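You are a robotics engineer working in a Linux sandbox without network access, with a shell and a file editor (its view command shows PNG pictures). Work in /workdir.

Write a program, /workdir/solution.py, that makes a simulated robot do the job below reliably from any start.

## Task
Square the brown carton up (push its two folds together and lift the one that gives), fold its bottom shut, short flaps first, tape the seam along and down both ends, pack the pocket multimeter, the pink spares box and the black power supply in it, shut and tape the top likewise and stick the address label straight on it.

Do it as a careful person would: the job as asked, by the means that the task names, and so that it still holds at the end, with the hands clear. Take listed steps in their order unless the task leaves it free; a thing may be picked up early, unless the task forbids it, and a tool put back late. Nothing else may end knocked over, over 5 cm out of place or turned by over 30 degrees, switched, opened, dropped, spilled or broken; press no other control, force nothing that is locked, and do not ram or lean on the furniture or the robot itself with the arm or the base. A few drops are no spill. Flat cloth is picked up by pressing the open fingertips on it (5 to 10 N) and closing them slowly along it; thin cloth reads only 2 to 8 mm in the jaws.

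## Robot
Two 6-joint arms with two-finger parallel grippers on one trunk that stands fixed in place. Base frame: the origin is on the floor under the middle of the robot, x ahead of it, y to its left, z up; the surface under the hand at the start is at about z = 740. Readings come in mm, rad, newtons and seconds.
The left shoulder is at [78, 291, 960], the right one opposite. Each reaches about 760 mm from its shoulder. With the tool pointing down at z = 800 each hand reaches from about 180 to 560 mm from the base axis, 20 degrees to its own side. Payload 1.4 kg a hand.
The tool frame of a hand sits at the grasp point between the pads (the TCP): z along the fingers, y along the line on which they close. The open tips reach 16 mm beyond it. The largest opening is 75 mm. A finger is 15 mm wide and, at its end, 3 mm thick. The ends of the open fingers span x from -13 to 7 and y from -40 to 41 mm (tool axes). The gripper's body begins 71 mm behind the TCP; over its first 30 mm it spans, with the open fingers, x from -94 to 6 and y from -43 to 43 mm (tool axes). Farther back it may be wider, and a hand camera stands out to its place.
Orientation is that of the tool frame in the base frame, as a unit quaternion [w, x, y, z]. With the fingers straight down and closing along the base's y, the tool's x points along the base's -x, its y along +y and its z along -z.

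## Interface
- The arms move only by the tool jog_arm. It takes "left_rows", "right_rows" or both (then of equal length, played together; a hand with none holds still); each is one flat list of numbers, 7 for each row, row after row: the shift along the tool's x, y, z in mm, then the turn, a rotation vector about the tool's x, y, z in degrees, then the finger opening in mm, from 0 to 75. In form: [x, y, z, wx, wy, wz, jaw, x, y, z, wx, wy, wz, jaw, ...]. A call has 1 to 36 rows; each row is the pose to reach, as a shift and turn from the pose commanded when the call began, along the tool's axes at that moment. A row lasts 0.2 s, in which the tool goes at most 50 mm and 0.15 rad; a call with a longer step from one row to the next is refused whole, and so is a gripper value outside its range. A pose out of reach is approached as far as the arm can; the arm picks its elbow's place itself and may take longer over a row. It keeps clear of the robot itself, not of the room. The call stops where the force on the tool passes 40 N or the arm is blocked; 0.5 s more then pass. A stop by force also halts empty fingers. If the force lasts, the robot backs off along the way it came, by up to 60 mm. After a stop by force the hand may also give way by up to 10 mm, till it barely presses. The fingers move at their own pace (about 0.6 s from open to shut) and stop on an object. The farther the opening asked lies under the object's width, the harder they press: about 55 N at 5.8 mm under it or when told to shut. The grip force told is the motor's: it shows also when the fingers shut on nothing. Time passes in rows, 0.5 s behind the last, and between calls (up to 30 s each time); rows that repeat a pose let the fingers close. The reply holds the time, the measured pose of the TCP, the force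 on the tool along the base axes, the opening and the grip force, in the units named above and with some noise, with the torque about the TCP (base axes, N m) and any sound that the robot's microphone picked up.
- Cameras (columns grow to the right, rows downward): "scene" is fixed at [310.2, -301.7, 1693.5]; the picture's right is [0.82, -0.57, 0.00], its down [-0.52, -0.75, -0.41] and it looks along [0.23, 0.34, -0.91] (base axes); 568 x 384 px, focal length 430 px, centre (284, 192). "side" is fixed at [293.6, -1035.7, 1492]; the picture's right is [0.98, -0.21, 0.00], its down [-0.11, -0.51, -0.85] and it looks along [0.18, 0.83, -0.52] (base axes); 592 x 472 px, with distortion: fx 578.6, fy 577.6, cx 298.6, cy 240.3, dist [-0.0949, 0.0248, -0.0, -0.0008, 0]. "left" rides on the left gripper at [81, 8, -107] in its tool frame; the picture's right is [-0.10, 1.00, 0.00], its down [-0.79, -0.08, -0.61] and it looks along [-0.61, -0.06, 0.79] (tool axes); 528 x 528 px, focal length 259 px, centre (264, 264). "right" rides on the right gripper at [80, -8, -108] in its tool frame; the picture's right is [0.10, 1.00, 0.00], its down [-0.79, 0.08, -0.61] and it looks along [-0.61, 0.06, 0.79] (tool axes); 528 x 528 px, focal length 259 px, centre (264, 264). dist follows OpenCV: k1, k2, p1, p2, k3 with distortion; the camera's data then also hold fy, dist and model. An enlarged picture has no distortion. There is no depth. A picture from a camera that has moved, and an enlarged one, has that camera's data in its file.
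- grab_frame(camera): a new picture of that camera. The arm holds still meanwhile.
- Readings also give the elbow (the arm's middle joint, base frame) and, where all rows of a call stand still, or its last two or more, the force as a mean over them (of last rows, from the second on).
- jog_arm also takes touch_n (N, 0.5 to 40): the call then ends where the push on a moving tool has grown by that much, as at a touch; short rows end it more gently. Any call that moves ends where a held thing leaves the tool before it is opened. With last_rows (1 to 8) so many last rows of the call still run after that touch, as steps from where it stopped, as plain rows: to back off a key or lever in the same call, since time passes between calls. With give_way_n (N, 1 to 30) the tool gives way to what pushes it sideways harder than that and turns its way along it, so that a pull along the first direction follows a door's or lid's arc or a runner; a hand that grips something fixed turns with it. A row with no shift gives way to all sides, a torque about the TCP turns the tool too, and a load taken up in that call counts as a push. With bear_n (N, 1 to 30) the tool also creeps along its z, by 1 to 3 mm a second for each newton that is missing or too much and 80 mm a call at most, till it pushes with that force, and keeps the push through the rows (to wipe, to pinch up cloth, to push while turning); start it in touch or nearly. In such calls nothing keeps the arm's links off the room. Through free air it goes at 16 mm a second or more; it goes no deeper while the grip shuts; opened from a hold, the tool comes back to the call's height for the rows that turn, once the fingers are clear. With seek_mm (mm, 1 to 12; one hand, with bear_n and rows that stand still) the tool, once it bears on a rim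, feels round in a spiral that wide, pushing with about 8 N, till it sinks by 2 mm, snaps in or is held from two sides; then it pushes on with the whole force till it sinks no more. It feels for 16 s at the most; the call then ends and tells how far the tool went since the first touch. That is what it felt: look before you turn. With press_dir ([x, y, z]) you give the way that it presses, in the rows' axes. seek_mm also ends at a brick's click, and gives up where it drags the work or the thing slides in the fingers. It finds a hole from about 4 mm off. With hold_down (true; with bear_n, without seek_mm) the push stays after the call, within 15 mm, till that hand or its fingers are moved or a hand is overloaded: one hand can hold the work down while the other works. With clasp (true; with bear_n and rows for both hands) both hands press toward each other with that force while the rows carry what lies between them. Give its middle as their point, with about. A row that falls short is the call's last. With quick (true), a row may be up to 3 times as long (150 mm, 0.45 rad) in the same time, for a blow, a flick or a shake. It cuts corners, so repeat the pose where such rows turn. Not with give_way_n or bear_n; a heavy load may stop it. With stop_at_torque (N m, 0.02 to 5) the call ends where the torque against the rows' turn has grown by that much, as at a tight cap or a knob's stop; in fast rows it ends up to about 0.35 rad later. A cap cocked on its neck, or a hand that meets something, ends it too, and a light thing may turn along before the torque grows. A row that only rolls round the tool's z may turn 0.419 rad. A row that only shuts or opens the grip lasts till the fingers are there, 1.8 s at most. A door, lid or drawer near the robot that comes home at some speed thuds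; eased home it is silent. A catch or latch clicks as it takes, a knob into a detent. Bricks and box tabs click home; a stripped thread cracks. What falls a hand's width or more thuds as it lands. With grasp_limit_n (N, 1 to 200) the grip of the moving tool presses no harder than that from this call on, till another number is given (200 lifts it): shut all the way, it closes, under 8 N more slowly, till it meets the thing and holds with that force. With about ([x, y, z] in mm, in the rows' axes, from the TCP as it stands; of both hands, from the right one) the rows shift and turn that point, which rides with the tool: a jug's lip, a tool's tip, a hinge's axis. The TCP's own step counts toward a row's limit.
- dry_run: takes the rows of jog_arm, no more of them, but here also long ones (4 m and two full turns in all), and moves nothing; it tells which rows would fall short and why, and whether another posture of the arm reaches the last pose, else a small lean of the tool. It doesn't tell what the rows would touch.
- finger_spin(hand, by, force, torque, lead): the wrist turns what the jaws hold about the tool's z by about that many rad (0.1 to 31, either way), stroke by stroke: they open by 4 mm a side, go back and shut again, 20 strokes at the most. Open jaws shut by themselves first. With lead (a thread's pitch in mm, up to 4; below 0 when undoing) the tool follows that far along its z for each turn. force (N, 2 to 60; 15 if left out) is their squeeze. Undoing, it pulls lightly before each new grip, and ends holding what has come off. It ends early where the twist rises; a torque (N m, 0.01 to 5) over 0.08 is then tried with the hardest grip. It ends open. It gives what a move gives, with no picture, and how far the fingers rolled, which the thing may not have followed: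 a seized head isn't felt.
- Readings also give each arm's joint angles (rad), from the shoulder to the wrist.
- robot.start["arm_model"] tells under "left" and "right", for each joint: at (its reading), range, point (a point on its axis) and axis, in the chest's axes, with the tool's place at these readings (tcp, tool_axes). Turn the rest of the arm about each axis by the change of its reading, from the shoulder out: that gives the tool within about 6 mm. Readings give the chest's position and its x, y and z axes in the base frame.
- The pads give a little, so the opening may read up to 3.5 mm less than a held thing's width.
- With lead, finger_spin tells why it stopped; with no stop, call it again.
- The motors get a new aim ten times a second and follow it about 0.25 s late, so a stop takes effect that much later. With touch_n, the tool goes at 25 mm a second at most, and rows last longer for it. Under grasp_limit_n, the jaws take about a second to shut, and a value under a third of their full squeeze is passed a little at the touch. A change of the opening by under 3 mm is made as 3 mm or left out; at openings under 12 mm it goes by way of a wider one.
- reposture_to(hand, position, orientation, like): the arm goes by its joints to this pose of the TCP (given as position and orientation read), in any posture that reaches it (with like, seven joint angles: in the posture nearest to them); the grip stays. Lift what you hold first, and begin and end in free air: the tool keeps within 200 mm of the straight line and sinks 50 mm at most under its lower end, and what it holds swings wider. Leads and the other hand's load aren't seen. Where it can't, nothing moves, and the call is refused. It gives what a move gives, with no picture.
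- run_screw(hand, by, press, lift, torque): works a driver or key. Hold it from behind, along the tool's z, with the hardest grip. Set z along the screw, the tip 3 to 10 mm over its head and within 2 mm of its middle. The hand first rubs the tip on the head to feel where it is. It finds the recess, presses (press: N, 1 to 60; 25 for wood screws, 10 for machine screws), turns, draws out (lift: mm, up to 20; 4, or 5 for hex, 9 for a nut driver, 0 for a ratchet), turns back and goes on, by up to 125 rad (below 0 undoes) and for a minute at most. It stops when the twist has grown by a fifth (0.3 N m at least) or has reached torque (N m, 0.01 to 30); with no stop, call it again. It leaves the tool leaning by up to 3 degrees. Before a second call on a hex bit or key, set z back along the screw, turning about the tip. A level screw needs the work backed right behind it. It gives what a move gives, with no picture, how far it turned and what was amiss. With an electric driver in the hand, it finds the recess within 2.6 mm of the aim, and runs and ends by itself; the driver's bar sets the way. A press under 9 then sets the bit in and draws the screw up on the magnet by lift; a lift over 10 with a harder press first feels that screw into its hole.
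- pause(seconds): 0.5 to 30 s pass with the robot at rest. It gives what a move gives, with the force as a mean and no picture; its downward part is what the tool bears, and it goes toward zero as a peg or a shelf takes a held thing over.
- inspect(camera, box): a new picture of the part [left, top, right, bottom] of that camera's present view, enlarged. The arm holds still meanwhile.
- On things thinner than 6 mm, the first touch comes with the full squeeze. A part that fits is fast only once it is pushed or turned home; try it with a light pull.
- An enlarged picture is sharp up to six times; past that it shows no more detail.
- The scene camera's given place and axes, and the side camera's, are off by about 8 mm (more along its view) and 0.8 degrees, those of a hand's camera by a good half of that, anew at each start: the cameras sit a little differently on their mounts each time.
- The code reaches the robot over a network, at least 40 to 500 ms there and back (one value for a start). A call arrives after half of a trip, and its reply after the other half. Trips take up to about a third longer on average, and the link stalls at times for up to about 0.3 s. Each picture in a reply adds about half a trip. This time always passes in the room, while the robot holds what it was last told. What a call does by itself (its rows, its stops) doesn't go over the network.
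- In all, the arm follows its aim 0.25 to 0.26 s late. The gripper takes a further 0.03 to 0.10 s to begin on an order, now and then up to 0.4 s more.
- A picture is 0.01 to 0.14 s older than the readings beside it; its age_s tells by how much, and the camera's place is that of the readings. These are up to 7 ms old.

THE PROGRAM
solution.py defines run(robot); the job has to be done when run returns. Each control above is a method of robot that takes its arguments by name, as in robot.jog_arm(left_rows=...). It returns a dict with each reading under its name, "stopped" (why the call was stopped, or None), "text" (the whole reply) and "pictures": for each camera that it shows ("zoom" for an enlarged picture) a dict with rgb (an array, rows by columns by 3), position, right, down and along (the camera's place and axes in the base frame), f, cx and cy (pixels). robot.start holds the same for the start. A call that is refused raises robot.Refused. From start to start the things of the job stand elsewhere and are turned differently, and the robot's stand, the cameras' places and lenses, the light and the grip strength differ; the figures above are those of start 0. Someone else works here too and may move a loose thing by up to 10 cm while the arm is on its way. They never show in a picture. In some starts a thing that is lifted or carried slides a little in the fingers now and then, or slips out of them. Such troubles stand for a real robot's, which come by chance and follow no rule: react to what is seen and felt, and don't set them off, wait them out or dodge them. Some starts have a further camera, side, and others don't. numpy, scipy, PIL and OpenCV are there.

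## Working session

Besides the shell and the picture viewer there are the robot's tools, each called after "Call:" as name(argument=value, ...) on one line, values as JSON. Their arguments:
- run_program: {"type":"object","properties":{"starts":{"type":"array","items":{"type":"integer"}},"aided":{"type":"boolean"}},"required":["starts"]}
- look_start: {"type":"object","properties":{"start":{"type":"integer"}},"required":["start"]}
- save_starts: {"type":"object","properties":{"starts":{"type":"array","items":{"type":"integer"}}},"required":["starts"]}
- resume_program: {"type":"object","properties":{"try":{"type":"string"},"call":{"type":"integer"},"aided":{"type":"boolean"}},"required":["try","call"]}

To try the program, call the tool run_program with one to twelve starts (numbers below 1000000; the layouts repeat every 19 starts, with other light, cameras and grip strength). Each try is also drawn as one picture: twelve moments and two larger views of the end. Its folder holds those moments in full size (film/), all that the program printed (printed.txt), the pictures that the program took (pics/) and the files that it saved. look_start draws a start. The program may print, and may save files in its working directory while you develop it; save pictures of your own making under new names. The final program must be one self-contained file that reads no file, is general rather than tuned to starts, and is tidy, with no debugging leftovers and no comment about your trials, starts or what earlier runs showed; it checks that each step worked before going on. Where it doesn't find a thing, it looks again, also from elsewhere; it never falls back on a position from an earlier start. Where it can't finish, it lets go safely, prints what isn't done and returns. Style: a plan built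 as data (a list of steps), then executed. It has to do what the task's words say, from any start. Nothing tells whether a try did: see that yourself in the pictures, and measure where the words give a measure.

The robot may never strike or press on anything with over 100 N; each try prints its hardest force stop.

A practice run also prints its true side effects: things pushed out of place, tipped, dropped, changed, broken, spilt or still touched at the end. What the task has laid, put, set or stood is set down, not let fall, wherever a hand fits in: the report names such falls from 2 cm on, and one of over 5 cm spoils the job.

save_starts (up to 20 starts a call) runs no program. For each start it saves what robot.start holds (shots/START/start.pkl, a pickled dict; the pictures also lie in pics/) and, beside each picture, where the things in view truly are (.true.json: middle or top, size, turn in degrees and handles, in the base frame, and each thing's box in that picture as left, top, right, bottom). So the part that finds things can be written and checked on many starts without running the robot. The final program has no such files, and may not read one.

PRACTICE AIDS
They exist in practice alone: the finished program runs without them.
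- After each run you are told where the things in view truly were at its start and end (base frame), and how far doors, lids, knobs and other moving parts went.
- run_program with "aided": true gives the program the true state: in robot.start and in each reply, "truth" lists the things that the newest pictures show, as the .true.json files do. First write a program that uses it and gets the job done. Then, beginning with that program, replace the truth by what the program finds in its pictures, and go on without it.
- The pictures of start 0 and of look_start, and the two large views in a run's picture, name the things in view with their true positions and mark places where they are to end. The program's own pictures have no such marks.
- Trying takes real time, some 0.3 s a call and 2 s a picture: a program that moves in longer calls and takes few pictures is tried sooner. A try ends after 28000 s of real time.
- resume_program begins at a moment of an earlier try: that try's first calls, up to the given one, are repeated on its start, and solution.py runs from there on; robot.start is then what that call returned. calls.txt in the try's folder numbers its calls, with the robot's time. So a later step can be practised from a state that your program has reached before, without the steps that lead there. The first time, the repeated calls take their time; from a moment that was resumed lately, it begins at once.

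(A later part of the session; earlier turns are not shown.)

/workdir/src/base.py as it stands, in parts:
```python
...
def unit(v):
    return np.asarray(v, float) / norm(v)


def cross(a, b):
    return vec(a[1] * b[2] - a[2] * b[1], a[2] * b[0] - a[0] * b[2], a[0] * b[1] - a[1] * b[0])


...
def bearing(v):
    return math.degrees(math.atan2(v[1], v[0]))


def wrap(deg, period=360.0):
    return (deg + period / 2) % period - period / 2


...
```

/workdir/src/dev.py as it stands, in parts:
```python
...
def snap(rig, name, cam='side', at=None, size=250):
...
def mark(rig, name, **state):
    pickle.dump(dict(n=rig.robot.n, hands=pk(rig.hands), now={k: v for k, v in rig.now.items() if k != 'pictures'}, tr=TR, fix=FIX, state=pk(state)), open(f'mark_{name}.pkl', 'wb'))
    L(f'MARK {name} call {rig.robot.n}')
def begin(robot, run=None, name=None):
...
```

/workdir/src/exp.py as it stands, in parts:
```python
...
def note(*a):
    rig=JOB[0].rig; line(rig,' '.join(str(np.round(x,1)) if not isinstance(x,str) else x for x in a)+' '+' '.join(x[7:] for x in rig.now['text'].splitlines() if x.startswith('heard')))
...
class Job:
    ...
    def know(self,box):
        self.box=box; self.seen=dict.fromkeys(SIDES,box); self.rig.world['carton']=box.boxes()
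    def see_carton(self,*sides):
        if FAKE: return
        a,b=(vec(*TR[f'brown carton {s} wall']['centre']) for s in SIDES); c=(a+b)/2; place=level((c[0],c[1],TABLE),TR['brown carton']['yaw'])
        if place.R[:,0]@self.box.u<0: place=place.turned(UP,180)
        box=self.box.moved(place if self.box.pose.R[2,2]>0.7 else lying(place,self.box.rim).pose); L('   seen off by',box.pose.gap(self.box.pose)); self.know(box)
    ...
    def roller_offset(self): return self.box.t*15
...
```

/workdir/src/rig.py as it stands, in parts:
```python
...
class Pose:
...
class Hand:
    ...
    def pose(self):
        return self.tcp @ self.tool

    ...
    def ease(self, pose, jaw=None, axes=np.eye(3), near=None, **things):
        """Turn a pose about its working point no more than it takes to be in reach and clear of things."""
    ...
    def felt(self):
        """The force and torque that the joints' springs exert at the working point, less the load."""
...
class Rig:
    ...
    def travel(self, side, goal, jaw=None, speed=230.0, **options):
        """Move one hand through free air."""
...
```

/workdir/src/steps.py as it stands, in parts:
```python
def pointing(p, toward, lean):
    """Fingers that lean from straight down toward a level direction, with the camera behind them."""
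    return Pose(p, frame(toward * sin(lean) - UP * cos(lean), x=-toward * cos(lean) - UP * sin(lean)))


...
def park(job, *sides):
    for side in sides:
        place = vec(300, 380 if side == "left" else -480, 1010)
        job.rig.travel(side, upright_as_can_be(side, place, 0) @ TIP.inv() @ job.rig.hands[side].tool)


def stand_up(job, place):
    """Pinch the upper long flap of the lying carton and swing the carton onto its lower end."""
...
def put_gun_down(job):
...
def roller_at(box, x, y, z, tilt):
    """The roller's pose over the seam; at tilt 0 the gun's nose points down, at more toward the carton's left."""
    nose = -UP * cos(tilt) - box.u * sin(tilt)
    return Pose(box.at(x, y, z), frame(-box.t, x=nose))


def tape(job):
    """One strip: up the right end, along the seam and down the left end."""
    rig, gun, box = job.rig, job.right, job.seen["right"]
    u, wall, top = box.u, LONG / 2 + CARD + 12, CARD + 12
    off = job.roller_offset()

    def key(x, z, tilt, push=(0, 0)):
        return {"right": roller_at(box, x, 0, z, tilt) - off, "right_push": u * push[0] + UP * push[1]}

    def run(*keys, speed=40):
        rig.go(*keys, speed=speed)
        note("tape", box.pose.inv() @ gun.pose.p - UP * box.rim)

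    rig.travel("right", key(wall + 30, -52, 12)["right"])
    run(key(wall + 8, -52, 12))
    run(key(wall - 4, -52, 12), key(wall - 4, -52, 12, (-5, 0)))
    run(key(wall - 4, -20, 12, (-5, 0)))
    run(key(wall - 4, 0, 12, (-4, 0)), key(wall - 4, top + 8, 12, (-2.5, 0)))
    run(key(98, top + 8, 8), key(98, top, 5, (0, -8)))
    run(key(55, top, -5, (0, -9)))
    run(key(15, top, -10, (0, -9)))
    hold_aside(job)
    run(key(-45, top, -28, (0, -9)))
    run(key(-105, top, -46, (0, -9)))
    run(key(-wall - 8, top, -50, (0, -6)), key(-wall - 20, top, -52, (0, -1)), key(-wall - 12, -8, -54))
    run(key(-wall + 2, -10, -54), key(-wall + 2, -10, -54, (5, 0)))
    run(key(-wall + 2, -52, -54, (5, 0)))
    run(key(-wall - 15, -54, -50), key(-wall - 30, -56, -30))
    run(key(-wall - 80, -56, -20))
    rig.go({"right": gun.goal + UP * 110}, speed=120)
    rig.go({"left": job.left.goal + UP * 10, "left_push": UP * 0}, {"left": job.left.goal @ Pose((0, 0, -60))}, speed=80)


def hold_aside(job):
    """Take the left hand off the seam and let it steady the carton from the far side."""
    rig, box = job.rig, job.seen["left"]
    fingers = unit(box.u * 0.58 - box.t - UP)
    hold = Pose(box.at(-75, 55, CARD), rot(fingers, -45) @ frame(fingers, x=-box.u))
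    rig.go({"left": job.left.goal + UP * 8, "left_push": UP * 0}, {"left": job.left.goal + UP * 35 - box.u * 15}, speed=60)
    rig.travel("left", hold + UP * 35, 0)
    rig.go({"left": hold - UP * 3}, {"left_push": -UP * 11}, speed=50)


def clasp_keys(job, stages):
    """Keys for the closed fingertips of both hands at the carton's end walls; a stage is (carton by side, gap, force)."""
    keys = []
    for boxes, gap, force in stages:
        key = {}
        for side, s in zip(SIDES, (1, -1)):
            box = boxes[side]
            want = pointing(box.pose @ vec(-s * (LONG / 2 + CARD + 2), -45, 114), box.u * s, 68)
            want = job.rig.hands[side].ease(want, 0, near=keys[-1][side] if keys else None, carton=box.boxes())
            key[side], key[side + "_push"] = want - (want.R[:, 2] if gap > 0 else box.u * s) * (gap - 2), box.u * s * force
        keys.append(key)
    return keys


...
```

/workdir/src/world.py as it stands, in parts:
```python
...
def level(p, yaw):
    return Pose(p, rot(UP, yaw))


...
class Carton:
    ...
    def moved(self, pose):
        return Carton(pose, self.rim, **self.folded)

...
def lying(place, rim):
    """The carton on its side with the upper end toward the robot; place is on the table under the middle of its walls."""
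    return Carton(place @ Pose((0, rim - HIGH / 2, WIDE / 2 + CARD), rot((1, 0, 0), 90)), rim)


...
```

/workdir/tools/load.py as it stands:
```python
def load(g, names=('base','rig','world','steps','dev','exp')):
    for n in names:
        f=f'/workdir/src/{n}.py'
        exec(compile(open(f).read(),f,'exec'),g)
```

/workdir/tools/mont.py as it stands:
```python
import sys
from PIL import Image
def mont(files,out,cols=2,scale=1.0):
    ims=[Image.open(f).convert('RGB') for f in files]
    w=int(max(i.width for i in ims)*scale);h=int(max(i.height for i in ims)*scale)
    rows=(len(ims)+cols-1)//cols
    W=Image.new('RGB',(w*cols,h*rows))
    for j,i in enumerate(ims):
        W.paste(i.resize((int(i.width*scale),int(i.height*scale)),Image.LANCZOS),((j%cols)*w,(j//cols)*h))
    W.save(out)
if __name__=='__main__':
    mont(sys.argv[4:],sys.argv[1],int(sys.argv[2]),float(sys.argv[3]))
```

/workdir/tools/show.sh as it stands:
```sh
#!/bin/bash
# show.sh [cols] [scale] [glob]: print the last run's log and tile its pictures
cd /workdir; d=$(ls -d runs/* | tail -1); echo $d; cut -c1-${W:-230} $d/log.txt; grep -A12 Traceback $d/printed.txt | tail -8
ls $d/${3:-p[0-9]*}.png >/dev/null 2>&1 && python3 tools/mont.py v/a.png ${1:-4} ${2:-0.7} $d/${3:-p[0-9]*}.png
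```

View /workdir/v/a.png

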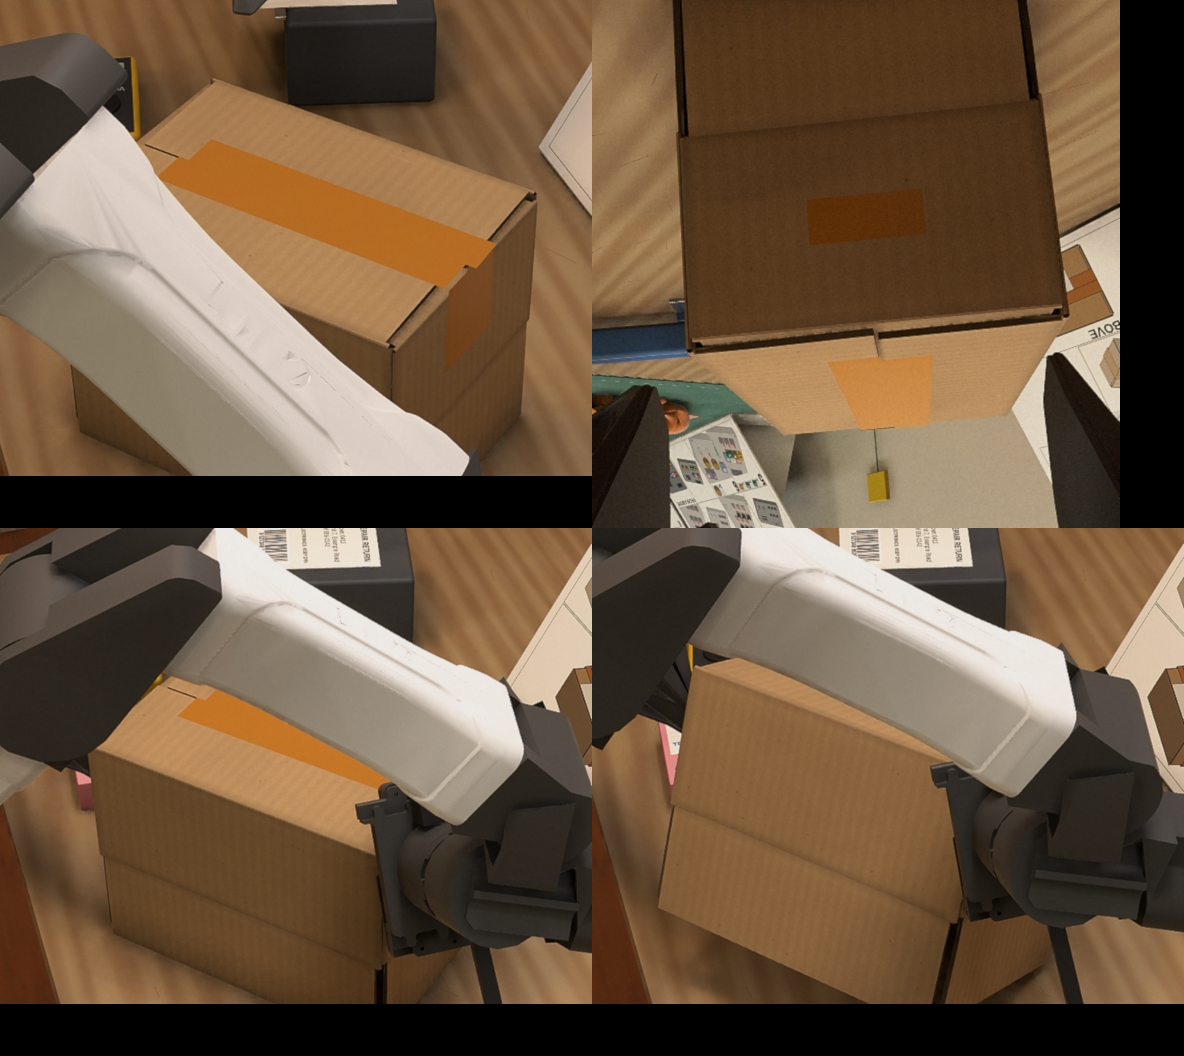

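```bash
cd /workdir; python3 - <<'E'
s=open('src/steps.py').read()
a=s.index('def tape(job):'); b=s.index('def hold_aside')
s=s[:a]+'''def tape(job):
    """One strip: up the right end, along the seam and down the left end."""
    rig, gun, box = job.rig, job.right, job.seen["right"]
    u, wall, top = box.u, LONG / 2 + CARD + 12, CARD + 12
    off = job.roller_offset()

    def key(x, z, tilt, push=(0, 0)):
        return {"right": roller_at(box, x, 0, z, tilt) - off, "right_push": u * push[0] + UP * push[1]}

    def run(*keys, speed=40):
        rig.go(*keys, speed=speed, rest=1)
        x, y, z = box.pose.inv() @ (gun.pose.p + off) - UP * box.rim
        note("tape", vec(x, y, z))
        return x, z

    rig.travel("right", key(wall + 30, -52, 12)["right"])
    run(key(wall + 8, -52, 12))
    run(key(wall - 4, -52, 12), key(wall - 4, -52, 12, (-5, 0)))
    on_wall, _ = run(key(wall - 4, -14, 12, (-5, 0)))
    for z in range(-6, 40, 5):
        if run(key(wall - 4, z, 12, (-5, 0)))[0] < on_wall - 14:
            break
    run(key(100, top, 8, (-3, -8)))
    run(key(55, top, -5, (-2.5, -9)))
    run(key(15, top, -10, (-2.5, -9)))
    hold_aside(job)
    run(key(-45, top, -28, (-2, -9)))
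    _, on_top = run(key(-90, top, -50, (-1.5, -7)))
    job.mark('edge')
    for x in range(-98, -190, -7):
        x_now, z = run(key(x, top, -54, (-1.5, -7)))
        if z < on_top - 10:
            break
    run(key(-wall + 2, -8, -54), key(-wall + 2, -8, -54, (6, 0)))
    run(key(-wall + 2, -20, -54, (6, 0)))
    run(key(-wall + 2, -35, -54, (6, 0)))
    run(key(-wall + 2, -52, -54, (6, 0)))
    run(key(-wall - 15, -54, -50), key(-wall - 30, -56, -30))
    run(key(-wall - 80, -56, -20))
    rig.go({"right": gun.goal + UP * 110}, speed=120)
    rig.go({"left": job.left.goal + UP * 10, "left_push": UP * 0}, {"left": job.left.goal @ Pose((0, 0, -60))}, speed=80)


'''+s[b:]
a=s.index('def clasp_keys')
s=s[:a]+'''CLASP = vec(0, -45, 98)


def clasp_keys(job, stages):
    """Keys for the closed fingertips of both hands at the carton's end walls; a stage is (carton by side, gap, force)."""
    keys = []
    for boxes, gap, force in stages:
        key = {}
        for side, s in zip(SIDES, (1, -1)):
            box = boxes[side]
            want = pointing(box.pose @ CLASP - box.u * s * (LONG / 2 + CARD + 2), box.u * s, 68)
            want = job.rig.hands[side].ease(want, 0, near=keys[-1][side] if keys else None, carton=box.boxes())
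            key[side], key[side + "_push"] = want - (want.R[:, 2] if gap > 0 else box.u * s) * (gap - 2), box.u * s * force
        keys.append(key)
    return keys


def lay_down(job, place):
    """Clasp the carton by its ends and roll it over its far edge onto its side, so that it comes to lie at place."""
    rig, box = job.rig, job.box
    job.see_carton(*SIDES)
    end, pivot = lying(place, ON_BOTTOM), vec(0, WIDE / 2 + CARD, 0)
    over = end.pose @ Pose((0, 0, ON_BOTTOM + FLAP), rot((1, 0, 0), 180))
    first, last = box.pose @ CLASP, over @ CLASP

    def rolled(angle, rise):
        R = rot(UP, bearing(box.u) + wrap(bearing(end.u) - bearing(box.u)) * angle / 90) @ rot((-1, 0, 0), angle)
        arm = R @ (CLASP - pivot)
        ahead = unit(cross(UP, R[:, 0])) * 35 * np.interp(angle, (0, 35, 68, 90), (0, -1, 1, 0))
        point = (first + (last - first) * angle / 90 + ahead) * vec(1, 1, 0) + UP * (TABLE + arm[2] + rise)
        return dict.fromkeys(SIDES, box.moved(Pose(point - R @ CLASP, R)))

    keys = clasp_keys(job, [(job.seen, 30, 0), (job.seen, -4, 0), (job.seen, -4, 7)]
                      + [(rolled(a, 0), -4, 7) for a in (18, 35, 52, 68, 80, 90)]
                      + [(rolled(90, -3), -4, 7), (rolled(90, -3), 0, 0), (rolled(90, 0), 35, 0)])
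    for side in SIDES:
        rig.travel(side, keys[0][side], 0)
    rig.go(*keys[1:3], speed=40)
    note("clasp")
    del rig.world["carton"]
    for part in [[k] for k in keys[3:9]] + [keys[9:]]:
        rig.go(*part, speed=60, turn=20)
        note("roll")
    job.know(end)
'''
open('src/steps.py','w').write(s)
E
cat > solution.py <<'E'
import sys; sys.path.insert(0,'/workdir/tools')
from load import load; load(globals())
def run(robot):
    rig,S=begin(robot,'039','held'); job=Job(rig,S)
    tape(job); job.mark('taped'); put_gun_down(job); note('gun'); job.mark('gun')
    g=rig.left.ease(pointing(job.box.at(-260,0,60),job.box.u,45),0); rig.travel('left',g,75); snap(rig,'taped','left',job.box.at(-113,0,-20),110)
    snap(rig,'taped','side',job.box.at(0,0,-30),170)
    lay_down(job,level((450,-140,TABLE),-70)); job.mark('laid')
    park(job,'right'); job.see_carton()
    stand_up(job,level((420,-150,TABLE),-50)); park(job,'left'); note('up'); job.mark('up'); snap(rig,'up','side',job.box.at(0,0,-30),250)
E
python3 tools/fake.py
```

```text
LOW ROOM right call 51 row 32 0.02 [ 464.3 -298.   863.2] [ -15.8   51.3   69.4   86.8   35.6 -113.3] [207, 272, 238]
LOW ROOM right call 59 row 6 -0.02 [ 464.2 -299.7  888.4] [ -17.6   48.5   70.8   89.1   31.  -115.3] [207, 243, 8]
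LOW ROOM right call 60 row 0 0.0 [ 454.9 -313.6  895.5] [ -18.7   45.5   72.3   87.7   34.5 -108.5] [207, 272, 27]
fake ok
```

```bash
cd /workdir; python3 - <<'E'
s=open('src/steps.py').read()
s=s.replace('''            want = pointing(box.pose @ CLASP - box.u * s * (LONG / 2 + CARD + 2), box.u * s, 68)
            want = job.rig.hands[side].ease(want, 0, near=keys[-1][side] if keys else None, carton=box.boxes())
            key[side], key[side + "_push"] = want - (want.R[:, 2] if gap > 0 else box.u * s) * (gap - 2), box.u * s * force
''','''            want = pointing(box.pose @ CLASP - box.u * s * (LONG / 2 + CARD + max(gap, 2)), box.u * s, 66)
            want = job.rig.hands[side].ease(want, 0, near=keys[-1][side] if keys else None, carton=box.boxes())
            key[side], key[side + "_push"] = want - box.u * s * min(gap - 2, 0), box.u * s * force
''').replace("(rolled(90, 0), 35, 0)","(rolled(90, 0), 22, 0)").replace("(job.seen, 30, 0), (job.seen, -4, 0)","(job.seen, 22, 0), (job.seen, -4, 0)")
open('src/steps.py','w').write(s)
E
python3 tools/fake.py
```

```text
fake ok
```

Call:
resume_program(try="039_start10", call=63, aided=true)

```text
start 10: the program ran to its end; ended at 320 s after 55 calls; force stops 0; side effects: none; picture: runs/041_start10/film.png
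truly, at the start (base frame, mm): brown carton middle [430.0, -145.0, 742.0], turned -79.0 degrees; pocket multimeter middle [382.0, 202.0, 754.0], turned -12.0 degrees; brown carton inside top [389.0, -154.0, 818.0], turned -79.0 degrees; pink spares box middle [331.0, 70.0, 754.0], turned -5.0 degrees; black power supply middle [424.0, 75.0, 755.0], turned 140.0 degrees; address label middle [557.0, 225.0, 815.0], turned -106.0 degrees; brown carton left bottom flap middle [343.0, -127.0, 748.0], turned to 0.0 degrees (shut 90.0, open 0.0); brown carton front bottom flap middle [346.0, -162.0, 742.0], turned to 0.0 degrees (shut 90.0, open 0.0); brown carton left wall middle [423.0, -111.0, 748.0], turned to 2.0 degrees (shut 90.0, open 0.0); brown carton left top flap middle [504.0, -95.0, 748.0], turned to 0.0 degrees (shut 90.0, open 0.0); brown carton front top flap middle [515.0, -129.0, 742.0], turned to 0.0 degrees (shut 90.0, open 0.0); brown carton back bottom flap middle [374.0, -309.0, 751.0], turned to 0.0 degrees (shut 90.0, open 0.0); brown carton back wall middle [459.0, -293.0, 751.0], turned to 178.0 degrees (shut 90.0, open 0.0); label feeder middle [582.0, 218.0, 777.0], turned -106.0 degrees; brown carton right bottom flap middle [385.0, -343.0, 744.0], turned to -0.0 degrees (shut 90.0, open 0.0); brown carton right wall middle [466.0, -327.0, 744.0], turned to 2.0 degrees (shut 90.0, open 0.0)
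truly, at the end (base frame, mm): brown carton middle [511.0, -44.0, 895.0], turned -63.0 degrees; pocket multimeter middle [382.0, 202.0, 754.0], turned -12.0 degrees; brown carton inside top [548.0, -25.0, 819.0], turned -63.0 degrees; pink spares box middle [331.0, 70.0, 754.0], turned -5.0 degrees; black power supply middle [424.0, 78.0, 755.0], turned 138.0 degrees; address label middle [557.0, 225.0, 815.0], turned -106.0 degrees; blue tape gun middle [493.0, -477.0, 769.0], turned 36.0 degrees; label feeder middle [582.0, 218.0, 777.0], turned -106.0 degrees; brown carton left wall middle [461.0, 53.0, 818.0], turned to 87.5 degrees (shut 90.0, open 0.0); brown carton right top flap middle [489.0, -184.0, 819.0], turned to -0.0 degrees (shut 90.0, open 0.0); brown carton left top flap middle [388.0, 15.0, 818.0], turned to 0.0 degrees (shut 90.0, open 0.0)
truly, parts that move: brown carton left bottom flap turns from 90 (shut) to 0 (open) degrees: 0 at the start, 0 to 90 on the way, 89.9 at the end; brown carton front bottom flap turns from 90 (shut) to 0 (open) degrees: 0 at the start, 0 to 90.4 on the way, 90.2 at the end; brown carton left wall turns from 90 (shut) to 0 (open) degrees: 2 at the start, 2 to 87.5 on the way, 87.5 at the end; brown carton left top flap turns from 90 (shut) to 0 (open) degrees: 0 at the start, 0 to 0 on the way, 0 at the end; brown carton front top flap turns from 90 (shut) to 0 (open) degrees: 0 at the start, 0 to 1.6 on the way, 1.6 at the end; brown carton back bottom flap turns from 90 (shut) to 0 (open) degrees: 0 at the start, 0 to 90.3 on the way, 90.2 at the end; brown carton back wall turns from 90 (shut) to 0 (open) degrees: 178 at the start, 92.5 to 178 on the way, 92.5 at the end; brown carton right bottom flap turns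 from 90 (shut) to 0 (open) degrees: -0 at the start, -0 to 90.3 on the way, 89.9 at the end
```

```bash
cd /workdir; W=150 tools/show.sh 3 0.8 | sed 's/kB=90.*rB=90//; s/^\(tape.*\) l m.* r m\(.*\) C.*/\1 m\2/'
```

```text
runs/041_start10
tape [131.5  -0.4 -51.5]  m[-2 1 1] F[2 -1 -4] 
tape [113.2  -2.7 -51.5]  m[-7 5 1] F[2 -4 -2] 
tape [112.6  -2.7 -15.8] rip m[-8 5 -2] F[3 -4 -6] 
tape [112.5  -3.5  -8. ] rip m[-8 5 -2] F[3 -5 -5] 
tape [112.6  -3.6  -2.6]  m[-8 5 -2] F[3 -4 -6] 
tape [112.4  -3.3   3. ]  m[-8 5 -1] F[1 -3 -5] 
tape [111.9  -3.5   7.3]  m[-9 5 -2] F[2 -3 -4] 
tape [99.6 -1.9 20.5] rip m[-16 16  7] F[3 -2 0] 
tape [ 67.7 -13.7  27.2]  m[-45 32  8] F[-2 0 -5] 
tape [ 57.1 -10.4  20.1]  m[-36 26  5] F[1 -2 8] 
tape [37.1 -5.5 10.6] rip, rip m[-16 10 -5] F[1 -2 6] 
tape [-1.6 -7.3  7.5] rip m[-16  8 -8] F[2 -1 6] 
tape [-56.9  -4.5   5.7] rip, rip m[-11  6 -10] F[0 -2 5] 
tape [-98.    1.6   9.9] rip, rip m[-4 7 -6] F[0 2 5] 
MARK edge call 81
tape [-106.1    2.6    9.9]  m[-3 8 -6] F[1 -1 3] 
tape [-132.     4.2   -9. ]  m[-14 23 -24] F[0 0 -3] 
tape [-112.1   -6.5   -2.9]  m[2 -13  5] F[-3 1 -3] 
tape [-112.2   -6.5  -14.4]  m[2 -13  6] F[-3 2 -2] 
tape [-112.5   -5.9  -29.2]  m[3 -12  6] F[-4 3 -2] 
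tape [-112.7   -5.2  -46.9]  m[3 -12  5] F[-3 2 -2] 
tape [-157.3    2.4  -53.1]  m[1 3 3] F[-1 2 -5] 
tape [-207.3    2.   -53.5] snap m[0 3 2] F[0 3 -5] 
MARK taped call 91
gun  l m[0 0 2] F[-2 1 0] r m[0 0 -1] F[0 0 -1]  C 373 -194 864 -46 90
MARK gun call 95
   seen off by (8.558621384311845, 4.0000000000000036)
clasp  l m[-1 3 -5] F[-7 8 0] r m[5 -3 -1] F[6 -6 1]  C 373 -197 864 -46 90
roll  l m[-1 2 -4] F[-5 7 -3] r m[3 -4 -5] F[7 -8 -1]  C 356 -196 900 -53 105
roll  l m[0 4 -4] F[-5 8 -3] r m[1 -4 -5] F[8 -9 -1]  C 355 -192 926 -58 121
roll  l m[1 3 -3] F[-6 10 -1] r m[1 -5 -5] F[2 -7 -1]  C 424 -150 934 -64 168
roll  l m[5 -3 12] F[-6 9 4] r m[-2 -4 -2] F[0 -8 1]  C 458 -135 895 -63 180
roll  l m[9 -11 24] F[0 0 2] r m[-11 10  9] F[-1 1 1]  C 443 -119 895 -67 180
roll  l m[14 -16 38] F[0 0 6] r m[-9 10 8] F[2 -1 0]  C 443 -119 895 -67 180
roll  l m[15 -15 36] F[1 -2 7] r m[0 1 -1] F[1 0 -1]  C 442 -118 896 -67 179
MARK laid call 109
   seen off by (21.66651424663806, 3.000000000000002)
pinch 0.0  l m[0 0 -1] F[0 -1 -1] r m[0 0 -1] F[1 0 1]  C 506 -42 895 -63 180
down 0.0  l m[11 -12 20] F[-1 1 7] r m[0 0 -1] F[1 -1 0]  C 510 -44 895 -63 180
up  l m[0 1 -1] F[2 1 2] r m[0 0 -1] F[0 0 0]  C 511 -44 895 -63 180
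MARK up call 117
```

View /workdir/v/a.png

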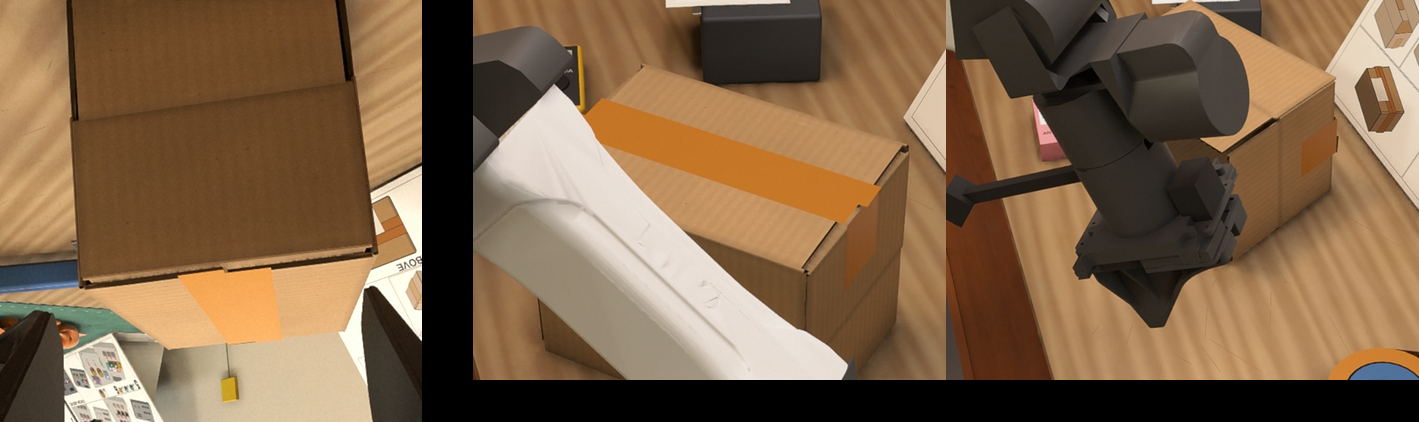

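```bash
cd /workdir; sed -n '7,23p' runs/041*/log.txt | sed 's/kB=90.*rB=90//' | cut -c1-140; python3 - <<'E'
import pickle
m=pickle.load(open('/workdir/runs/041_start10/mark_edge.pkl','rb')); print(m['tr'].get('blue tape gun')); print(m['now']['text'][:1500])
m=pickle.load(open('/workdir/runs/041_start10/mark_laid.pkl','rb'))
for k,v in m['tr'].items():
    if 'carton' in k: print(k,v.get('centre',v.get('top')),v.get('yaw'),v.get('tilt'))
E
```

```text
tape [111.9  -3.5   7.3]  l m[-10  9 -9] F[-4 3 22] r m[-9 5 -2] F[2 -3 -4]  C 363 -190 864 -50 90
tape [99.6 -1.9 20.5] rip l m[-10  9 -9] F[-3 3 20] r m[-16 16  7] F[3 -2 0]  C 363 -190 864 -50 90
tape [ 67.7 -13.7  27.2]  l m[-10  9 -9] F[-3 3 22] r m[-45 32  8] F[-2 0 -5]  C 363 -190 864 -50 90
tape [ 57.1 -10.4  20.1]  l m[-10  9 -9] F[-4 4 21] r m[-36 26  5] F[1 -2 8]  C 363 -190 864 -50 90
tape [37.1 -5.5 10.6] rip, rip l m[-10  9 -9] F[-4 3 22] r m[-16 10 -5] F[1 -2 6]  C 363 -190 864 -50 90
tape [-1.6 -7.3  7.5] rip l m[-10  9 -9] F[-3 4 21] r m[-16  8 -8] F[2 -1 6]  C 363 -190 864 -50 90
tape [-56.9  -4.5   5.7] rip, rip l m[-2 0 2] F[1 1 13] r m[-11  6 -10] F[0 -2 5]  C 363 -190 864 -50 90
tape [-98.    1.6   9.9] rip, rip l m[-2 0 2] F[0 0 12] r m[-4 7 -6] F[0 2 5]  C 363 -190 864 -50 90
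MARK edge call 81
tape [-106.1    2.6    9.9]  l m[-2 0 2] F[-1 1 12] r m[-3 8 -6] F[1 -1 3]  C 363 -190 864 -50 90
tape [-132.     4.2   -9. ]  l m[-2 0 2] F[0 1 13] r m[-14 23 -24] F[0 0 -3]  C 363 -190 864 -50 90
tape [-112.1   -6.5   -2.9]  l m[-1 -1 2] F[3 -2 13] r m[2 -13  5] F[-3 1 -3]  C 372 -194 864 -46 90
tape [-112.2   -6.5  -14.4]  l m[-1 -1 2] F[1 -1 13] r m[2 -13  6] F[-3 2 -2]  C 372 -194 864 -46 90
tape [-112.5   -5.9  -29.2]  l m[-1 -1 2] F[1 -1 13] r m[3 -12  6] F[-4 3 -2]  C 372 -194 864 -46 90
tape [-112.7   -5.2  -46.9]  l m[-1 -1 2] F[2 0 14] r m[3 -12  5] F[-3 2 -2]  C 372 -194 864 -46 90
tape [-157.3    2.4  -53.1]  l m[-1 -1 2] F[0 -1 13] r m[1 3 3] F[-1 2 -5]  C 372 -194 864 -46 90
tape [-207.3    2.   -53.5] snap l m[-1 -1 2] F[1 0 13] r m[0 3 2] F[0 3 -5]  C 372 -194 864 -46 90
{'name': 'blue tape gun', 'centre': [297.0, -25.0, 1059.0], 'size': [307.0, 125.0, 58.0], 'yaw': -44.0, 'tilt': 95, 'foot_top_z': [907.0, 1210.0], 'handles': [[240.0, 33.0, 1109.0]]}
clock: 217.6
left_position: [421.5, -40.6, 923.5]
left_orientation: [-0.162, -0.032, 0.904, -0.393]
left_force: [-0.4, 0.4, 11.8]
left_wrist_torque: [-0.13, 0.02, 0.01]
left_grip_width: 0.0
left_finger_force: 44.2
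left_joint angles: [0.464, 0.979, 0.0, 0.904, 1.127, 0.698, 0.595]
left_elbow: [274.0, 192.9, 1107.0]
right_position: [273.2, 16.0, 1076.6]
right_orientation: [0.659, -0.491, 0.562, -0.091]
right_force: [0.0, 1.9, 4.7]
right_wrist_torque: [-0.63, -0.35, -0.05]
right_grip_width: 21.8
right_finger_force: 58.1
right_joint angles: [1.34, -0.272, 0.0, 2.398, -0.398, 2.323, -0.745]
right_elbow: [47.9, -350.0, 1214.0]
right joints allow a turn about the tool's z of: [2.618, -1.396]
chest position: [-0.2, 0.1, 960.1]
chest axes: [[1.0, 0.0, 0.0002], [0.0, 1.0, 0.0], [-0.0002, 0.0, 1.0]]
heard: rip, rip
brown carton [442.0, -118.0, 896.0] -67.0 179
brown carton inside [429.0, -146.0, 923.0] -58.0 None
brown carton left bottom flap [457.0, -37.0, 820.0] None None
brown carton front bottom flap [487.0, -100.0, 858.0] None None
brown carton left wall [401.0, -19.0, 818.0] None None
brown carton left top flap [325.0, -50.0, 818.0] None None
brown carton front top flap [363.0, -152.0, 896.0] None None
brown carton back bottom flap [490.0, -107.0, 781.0] None None
brown carton back wall [446.0, -126.0, 743.0] None None
brown carton right bottom flap [513.0, -173.0, 819.0] None None
brown carton right wall [487.0, -225.0, 821.0] None None
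brown carton back top flap [366.0, -158.0, 742.0] None None
brown carton right top flap [411.0, -257.0, 821.0] None None
carton leaflet [777.0, -143.0, 873.0] -87.0 0
```

```bash
cd /workdir; cat >> src/exp.py <<'E'
def true_roller(box):
    g=TR['blue tape gun']; c=vec(*g['centre']); d=vec(*g['handles'][0])-c
    tau=math.degrees(math.atan2(d@box.u,d[2]))+9.4; n=-UP*cos(tau)-box.u*sin(tau); y=box.u*cos(tau)-UP*sin(tau)
    k=138/95; p=c+138*n-51*y-box.t*(d@box.t)*k
    return vec(*(box.pose.inv()@p-UP*box.rim),tau,g['yaw']-bearing(box.u),g['tilt'])
E
sed -i 's/^CLASP = .*/CLASP = vec(0, -30, 82)/; s/for part in \[\[k\] for k in keys\[3:9\]\] + \[keys\[9:\]\]:/for part in (keys[3:5], keys[5:9], keys[9:]):/' src/steps.py
cat > solution.py <<'E'
import sys; sys.path.insert(0,'/workdir/tools')
from load import load; load(globals())
def run(robot):
    rig,S=begin(robot,'041','edge'); job=Job(rig,S)
    gun,box=job.right,job.box; u, wall, top = box.u, LONG / 2 + CARD + 12, CARD + 12; off=job.roller_offset()
    def key(x, z, tilt, push=(0, 0)):
        return {"right": roller_at(box, x, 0, z, tilt) - off, "right_push": u * push[0] + UP * push[1]}
    def run(*keys, speed=40):
        rig.go(*keys, speed=speed, rest=2)
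        x, y, z = box.pose.inv() @ (gun.pose.p + off) - UP * box.rim
        note("tape", vec(x, y, z), true_roller(box), gun.felt()[:3]@u)
        return x, z
    rig.go({'left_push':-UP*19})
    run(key(-98, top, -54, (-1.5, -7))); run(key(-105, top, -54, (-1.5, -7)))
    run(key(-wall-4, -8, -58)); run(key(-wall + 2, -8, -58))
    for F,z in ((4,-8),(4,-14),(6,-14),(6,-20),(8,-20),(8,-26),(10,-26),(10,-32),(10,-42),(10,-52)): run(key(-wall + 2, z, -58, (F, 0)))
    run(key(-wall - 15, -54, -50), key(-wall - 30, -56, -30))
    run(key(-wall - 80, -56, -20))
    rig.go({"right": gun.goal + UP * 110}, speed=120)
    rig.go({"left": job.left.goal + UP * 10, "left_push": UP * 0}, {"left": job.left.goal @ Pose((0, 0, -60))}, speed=80)
    put_gun_down(job); job.mark('gun')
    g=rig.left.ease(pointing(job.box.at(-260,0,60),job.box.u,45),0); rig.travel('left',g,75); snap(rig,'taped','left',job.box.at(-113,0,-20),110)
    lay_down(job,level((450,-140,TABLE),-70)); job.mark('laid')
    park(job,'right'); job.see_carton()
    stand_up(job,level((420,-150,TABLE),-50)); park(job,'left'); note('up'); job.mark('up'); snap(rig,'up','side',job.box.at(0,0,-30),250)
E
python3 tools/fake.py
```

```text
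fake ok
```

Call:
resume_program(try="041_start10", call=81, aided=true)

```text
start 10: the program ran to its end; ended at 332 s after 42 calls; force stops 0; side effects: none; picture: runs/042_start10/film.png
truly, at the start (base frame, mm): brown carton middle [430.0, -145.0, 742.0], turned -79.0 degrees; pocket multimeter middle [382.0, 202.0, 754.0], turned -12.0 degrees; brown carton inside top [389.0, -154.0, 818.0], turned -79.0 degrees; pink spares box middle [331.0, 70.0, 754.0], turned -5.0 degrees; black power supply middle [424.0, 75.0, 755.0], turned 140.0 degrees; address label middle [557.0, 225.0, 815.0], turned -106.0 degrees; brown carton left bottom flap middle [343.0, -127.0, 748.0], turned to 0.0 degrees (shut 90.0, open 0.0); brown carton front bottom flap middle [346.0, -162.0, 742.0], turned to 0.0 degrees (shut 90.0, open 0.0); brown carton left wall middle [423.0, -111.0, 748.0], turned to 2.0 degrees (shut 90.0, open 0.0); brown carton left top flap middle [504.0, -95.0, 748.0], turned to 0.0 degrees (shut 90.0, open 0.0); brown carton front top flap middle [515.0, -129.0, 742.0], turned to 0.0 degrees (shut 90.0, open 0.0); brown carton back bottom flap middle [374.0, -309.0, 751.0], turned to 0.0 degrees (shut 90.0, open 0.0); brown carton back wall middle [459.0, -293.0, 751.0], turned to 178.0 degrees (shut 90.0, open 0.0); label feeder middle [582.0, 218.0, 777.0], turned -106.0 degrees; brown carton right bottom flap middle [385.0, -343.0, 744.0], turned to -0.0 degrees (shut 90.0, open 0.0); brown carton right wall middle [466.0, -327.0, 744.0], turned to 2.0 degrees (shut 90.0, open 0.0)
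truly, at the end (base frame, mm): brown carton middle [473.0, -87.0, 790.0], turned -50.0 degrees; pocket multimeter middle [382.0, 202.0, 754.0], turned -12.0 degrees; brown carton inside top [414.0, -136.0, 748.0], turned -50.0 degrees; pink spares box middle [331.0, 70.0, 754.0], turned -5.0 degrees; black power supply middle [424.0, 77.0, 755.0], turned 139.0 degrees; address label middle [557.0, 225.0, 815.0], turned -106.0 degrees; blue tape gun middle [490.0, -483.0, 769.0], turned 36.0 degrees; brown carton back top flap middle [360.0, -190.0, 876.0], turned to 1.1 degrees (shut 90.0, open 0.0); brown carton right top flap middle [488.0, -225.0, 872.0], turned to 0.0 degrees (shut 90.0, open 0.0); brown carton back wall middle [359.0, -190.0, 790.0], turned to 92.6 degrees (shut 90.0, open 0.0); brown carton right wall middle [488.0, -225.0, 790.0], turned to 87.4 degrees (shut 90.0, open 0.0); label feeder middle [582.0, 218.0, 777.0], turned -106.0 degrees; brown carton right bottom flap middle [462.0, -196.0, 746.0], turned to 89.9 degrees (shut 90.0, open 0.0); brown carton back bottom flap middle [389.0, -166.0, 742.0], turned to 90.2 degrees (shut 90.0, open 0.0)
truly, parts that move: brown carton left bottom flap turns from 90 (shut) to 0 (open) degrees: 0 at the start, 0 to 90.1 on the way, 89.9 at the end; brown carton front bottom flap turns from 90 (shut) to 0 (open) degrees: 0 at the start, 0 to 90.4 on the way, 90.2 at the end; brown carton left wall turns from 90 (shut) to 0 (open) degrees: 2 at the start, 2 to 87.5 on the way, 87.4 at the end; brown carton left top flap turns from 90 (shut) to 0 (open) degrees: 0 at the start, 0 to 0.4 on the way, 0.4 at the end; brown carton front top flap turns from 90 (shut) to 0 (open) degrees: 0 at the start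, -1.6 to 1 on the way, -0.6 at the end; brown carton back bottom flap turns from 90 (shut) to 0 (open) degrees: 0 at the start, 0 to 90.3 on the way, 90.2 at the end; brown carton back wall turns from 90 (shut) to 0 (open) degrees: 178 at the start, 92.5 to 178 on the way, 92.6 at the end; brown carton right bottom flap turns from 90 (shut) to 0 (open) degrees: -0 at the start, -0 to 90.3 on the way, 89.9 at the end
```

```bash
cd /workdir; W=220 tools/show.sh 3 0.7 | sed 's/kB=90.*rB=90//; s/^\(tape.*\) l m.* r m\(.*\)/\1 m\2/; s/  */ /g'
```

```text
runs/042_start10
tape [-105.6 3.4 9.6] [-107.9 6.3 17.9 -52.7 11. 98. ] -10.4 m[-2 8 -6] F[0 -2 2] C 363 -190 864 -50 90
tape [-130.3 1.8 -10.1] [-135.8 5.9 -5.1 -47.3 12. 98. ] -5.7 m[-15 21 -26] F[0 -1 -4] C 363 -190 864 -50 90
tape [-130.5 -0. -8.3] [-134.8 -0.6 -3.3 -57.4 9. 97. ] -4.0 m[-1 1 0] F[0 -2 -3] C 363 -190 864 -50 90
tape [-124.6 -0.1 -7.9] [-130.2 0.9 -3.1 -57.6 9. 97. ] 3.6 m[-1 1 0] F[0 3 -4] C 363 -190 864 -50 90
tape [-119.9 -2.8 -5.6] [-127.2 -1.3 -1.9 -58.3 9. 96. ] 8.3 rip m[0 -5 2] F[-2 1 -3] C 363 -190 864 -50 90
tape [-120. -2.7 -11.1] [-127.5 -0.4 -7.2 -58.1 9. 96. ] 5.1 m[0 -4 3] F[-2 2 -2] C 363 -190 864 -50 90
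tape [-118.5 -3.6 -10.2] [-128.1 -3.2 -8.2 -58.1 9. 96. ] 8.2 m[0 -6 4] F[-3 5 -5] C 363 -190 864 -50 90
tape [-118.1 -3.4 -15.7] [-128. 1.4 -14. -58.3 9. 96. ] 5.4 m[1 -6 4] F[-4 3 -2] C 363 -190 864 -50 90
tape [-116.9 -2.7 -16.3] [-128. 1.4 -15. -58.3 9. 96. ] 3.9 m[2 -7 4] F[-5 8 -4] C 363 -190 864 -50 90
tape [-116.9 -3. -21.7] [-127.2 0.7 -20. -58.3 10. 96. ] -0.4 rip m[2 -7 4] F[-5 5 -1] C 363 -190 864 -50 90
tape [-110.5 -7.8 -19.2] [-121.2 -4.2 -17.9 -60.2 8. 95. ] 7.9 m[2 -15 7] F[-4 6 -4] C 373 -195 864 -46 90
tape [-110.5 -7.5 -25. ] [-121.2 -4.2 -23.9 -60.2 8. 95. ] 9.0 m[3 -15 7] F[-5 5 -2] C 373 -195 864 -46 90
tape [-110.5 -7.3 -34.4] [-122.6 -3.3 -34.1 -59.4 8. 95. ] 5.1 m[3 -15 8] F[-6 6 -1] C 373 -195 864 -46 90
tape [-110.7 -7.5 -45.2] [-121.5 -3.3 -43.2 -60. 8. 95. ] 6.5 rip m[3 -15 7] F[-6 6 -1] C 373 -195 864 -46 90
tape [-157.2 2.2 -53.6] [-165.1 10.3 -47.9 -30.3 20. 100. ] 3.1 m[1 3 2] F[0 1 -5] C 373 -195 864 -46 90
tape [-206.6 2.1 -53.5] [-217.3 11.9 -49.1 -19.6 29. 100. ] 5.6 snap m[1 2 3] F[0 -2 -5] C 373 -195 864 -46 90
MARK gun call 104
 seen off by (72.11102550927978, 0.9999999999999964)
clasp l m[-1 3 -4] F[-6 9 0] r m[4 -4 -2] F[5 -8 1] C 400 -132 864 -51 90
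roll l m[0 3 -3] F[-4 8 -2] r m[1 -5 -5] F[8 -9 -1] C 353 -190 924 -58 120
roll l m[3 4 -3] F[-2 9 2] r m[0 -3 -2] F[4 -8 0] C 452 -138 895 -72 180
roll l m[0 0 -1] F[1 -1 -2] r m[-1 1 0] F[2 -1 -1] C 450 -137 895 -71 180
MARK laid call 114
 seen off by (1.9894750718704903, 1.0000000000000042)
pinch 3.0 l m[0 0 0] F[0 -1 -1] r m[0 1 0] F[0 0 0] C 489 -122 907 -70 162
down 3.0 l m[0 2 1] F[1 -1 1] r m[0 1 0] F[0 0 0] C 477 -88 803 -51 92
up l m[1 0 0] F[2 1 1] r m[0 0 0] F[0 0 0] C 473 -87 790 -50 90
MARK up call 122
```

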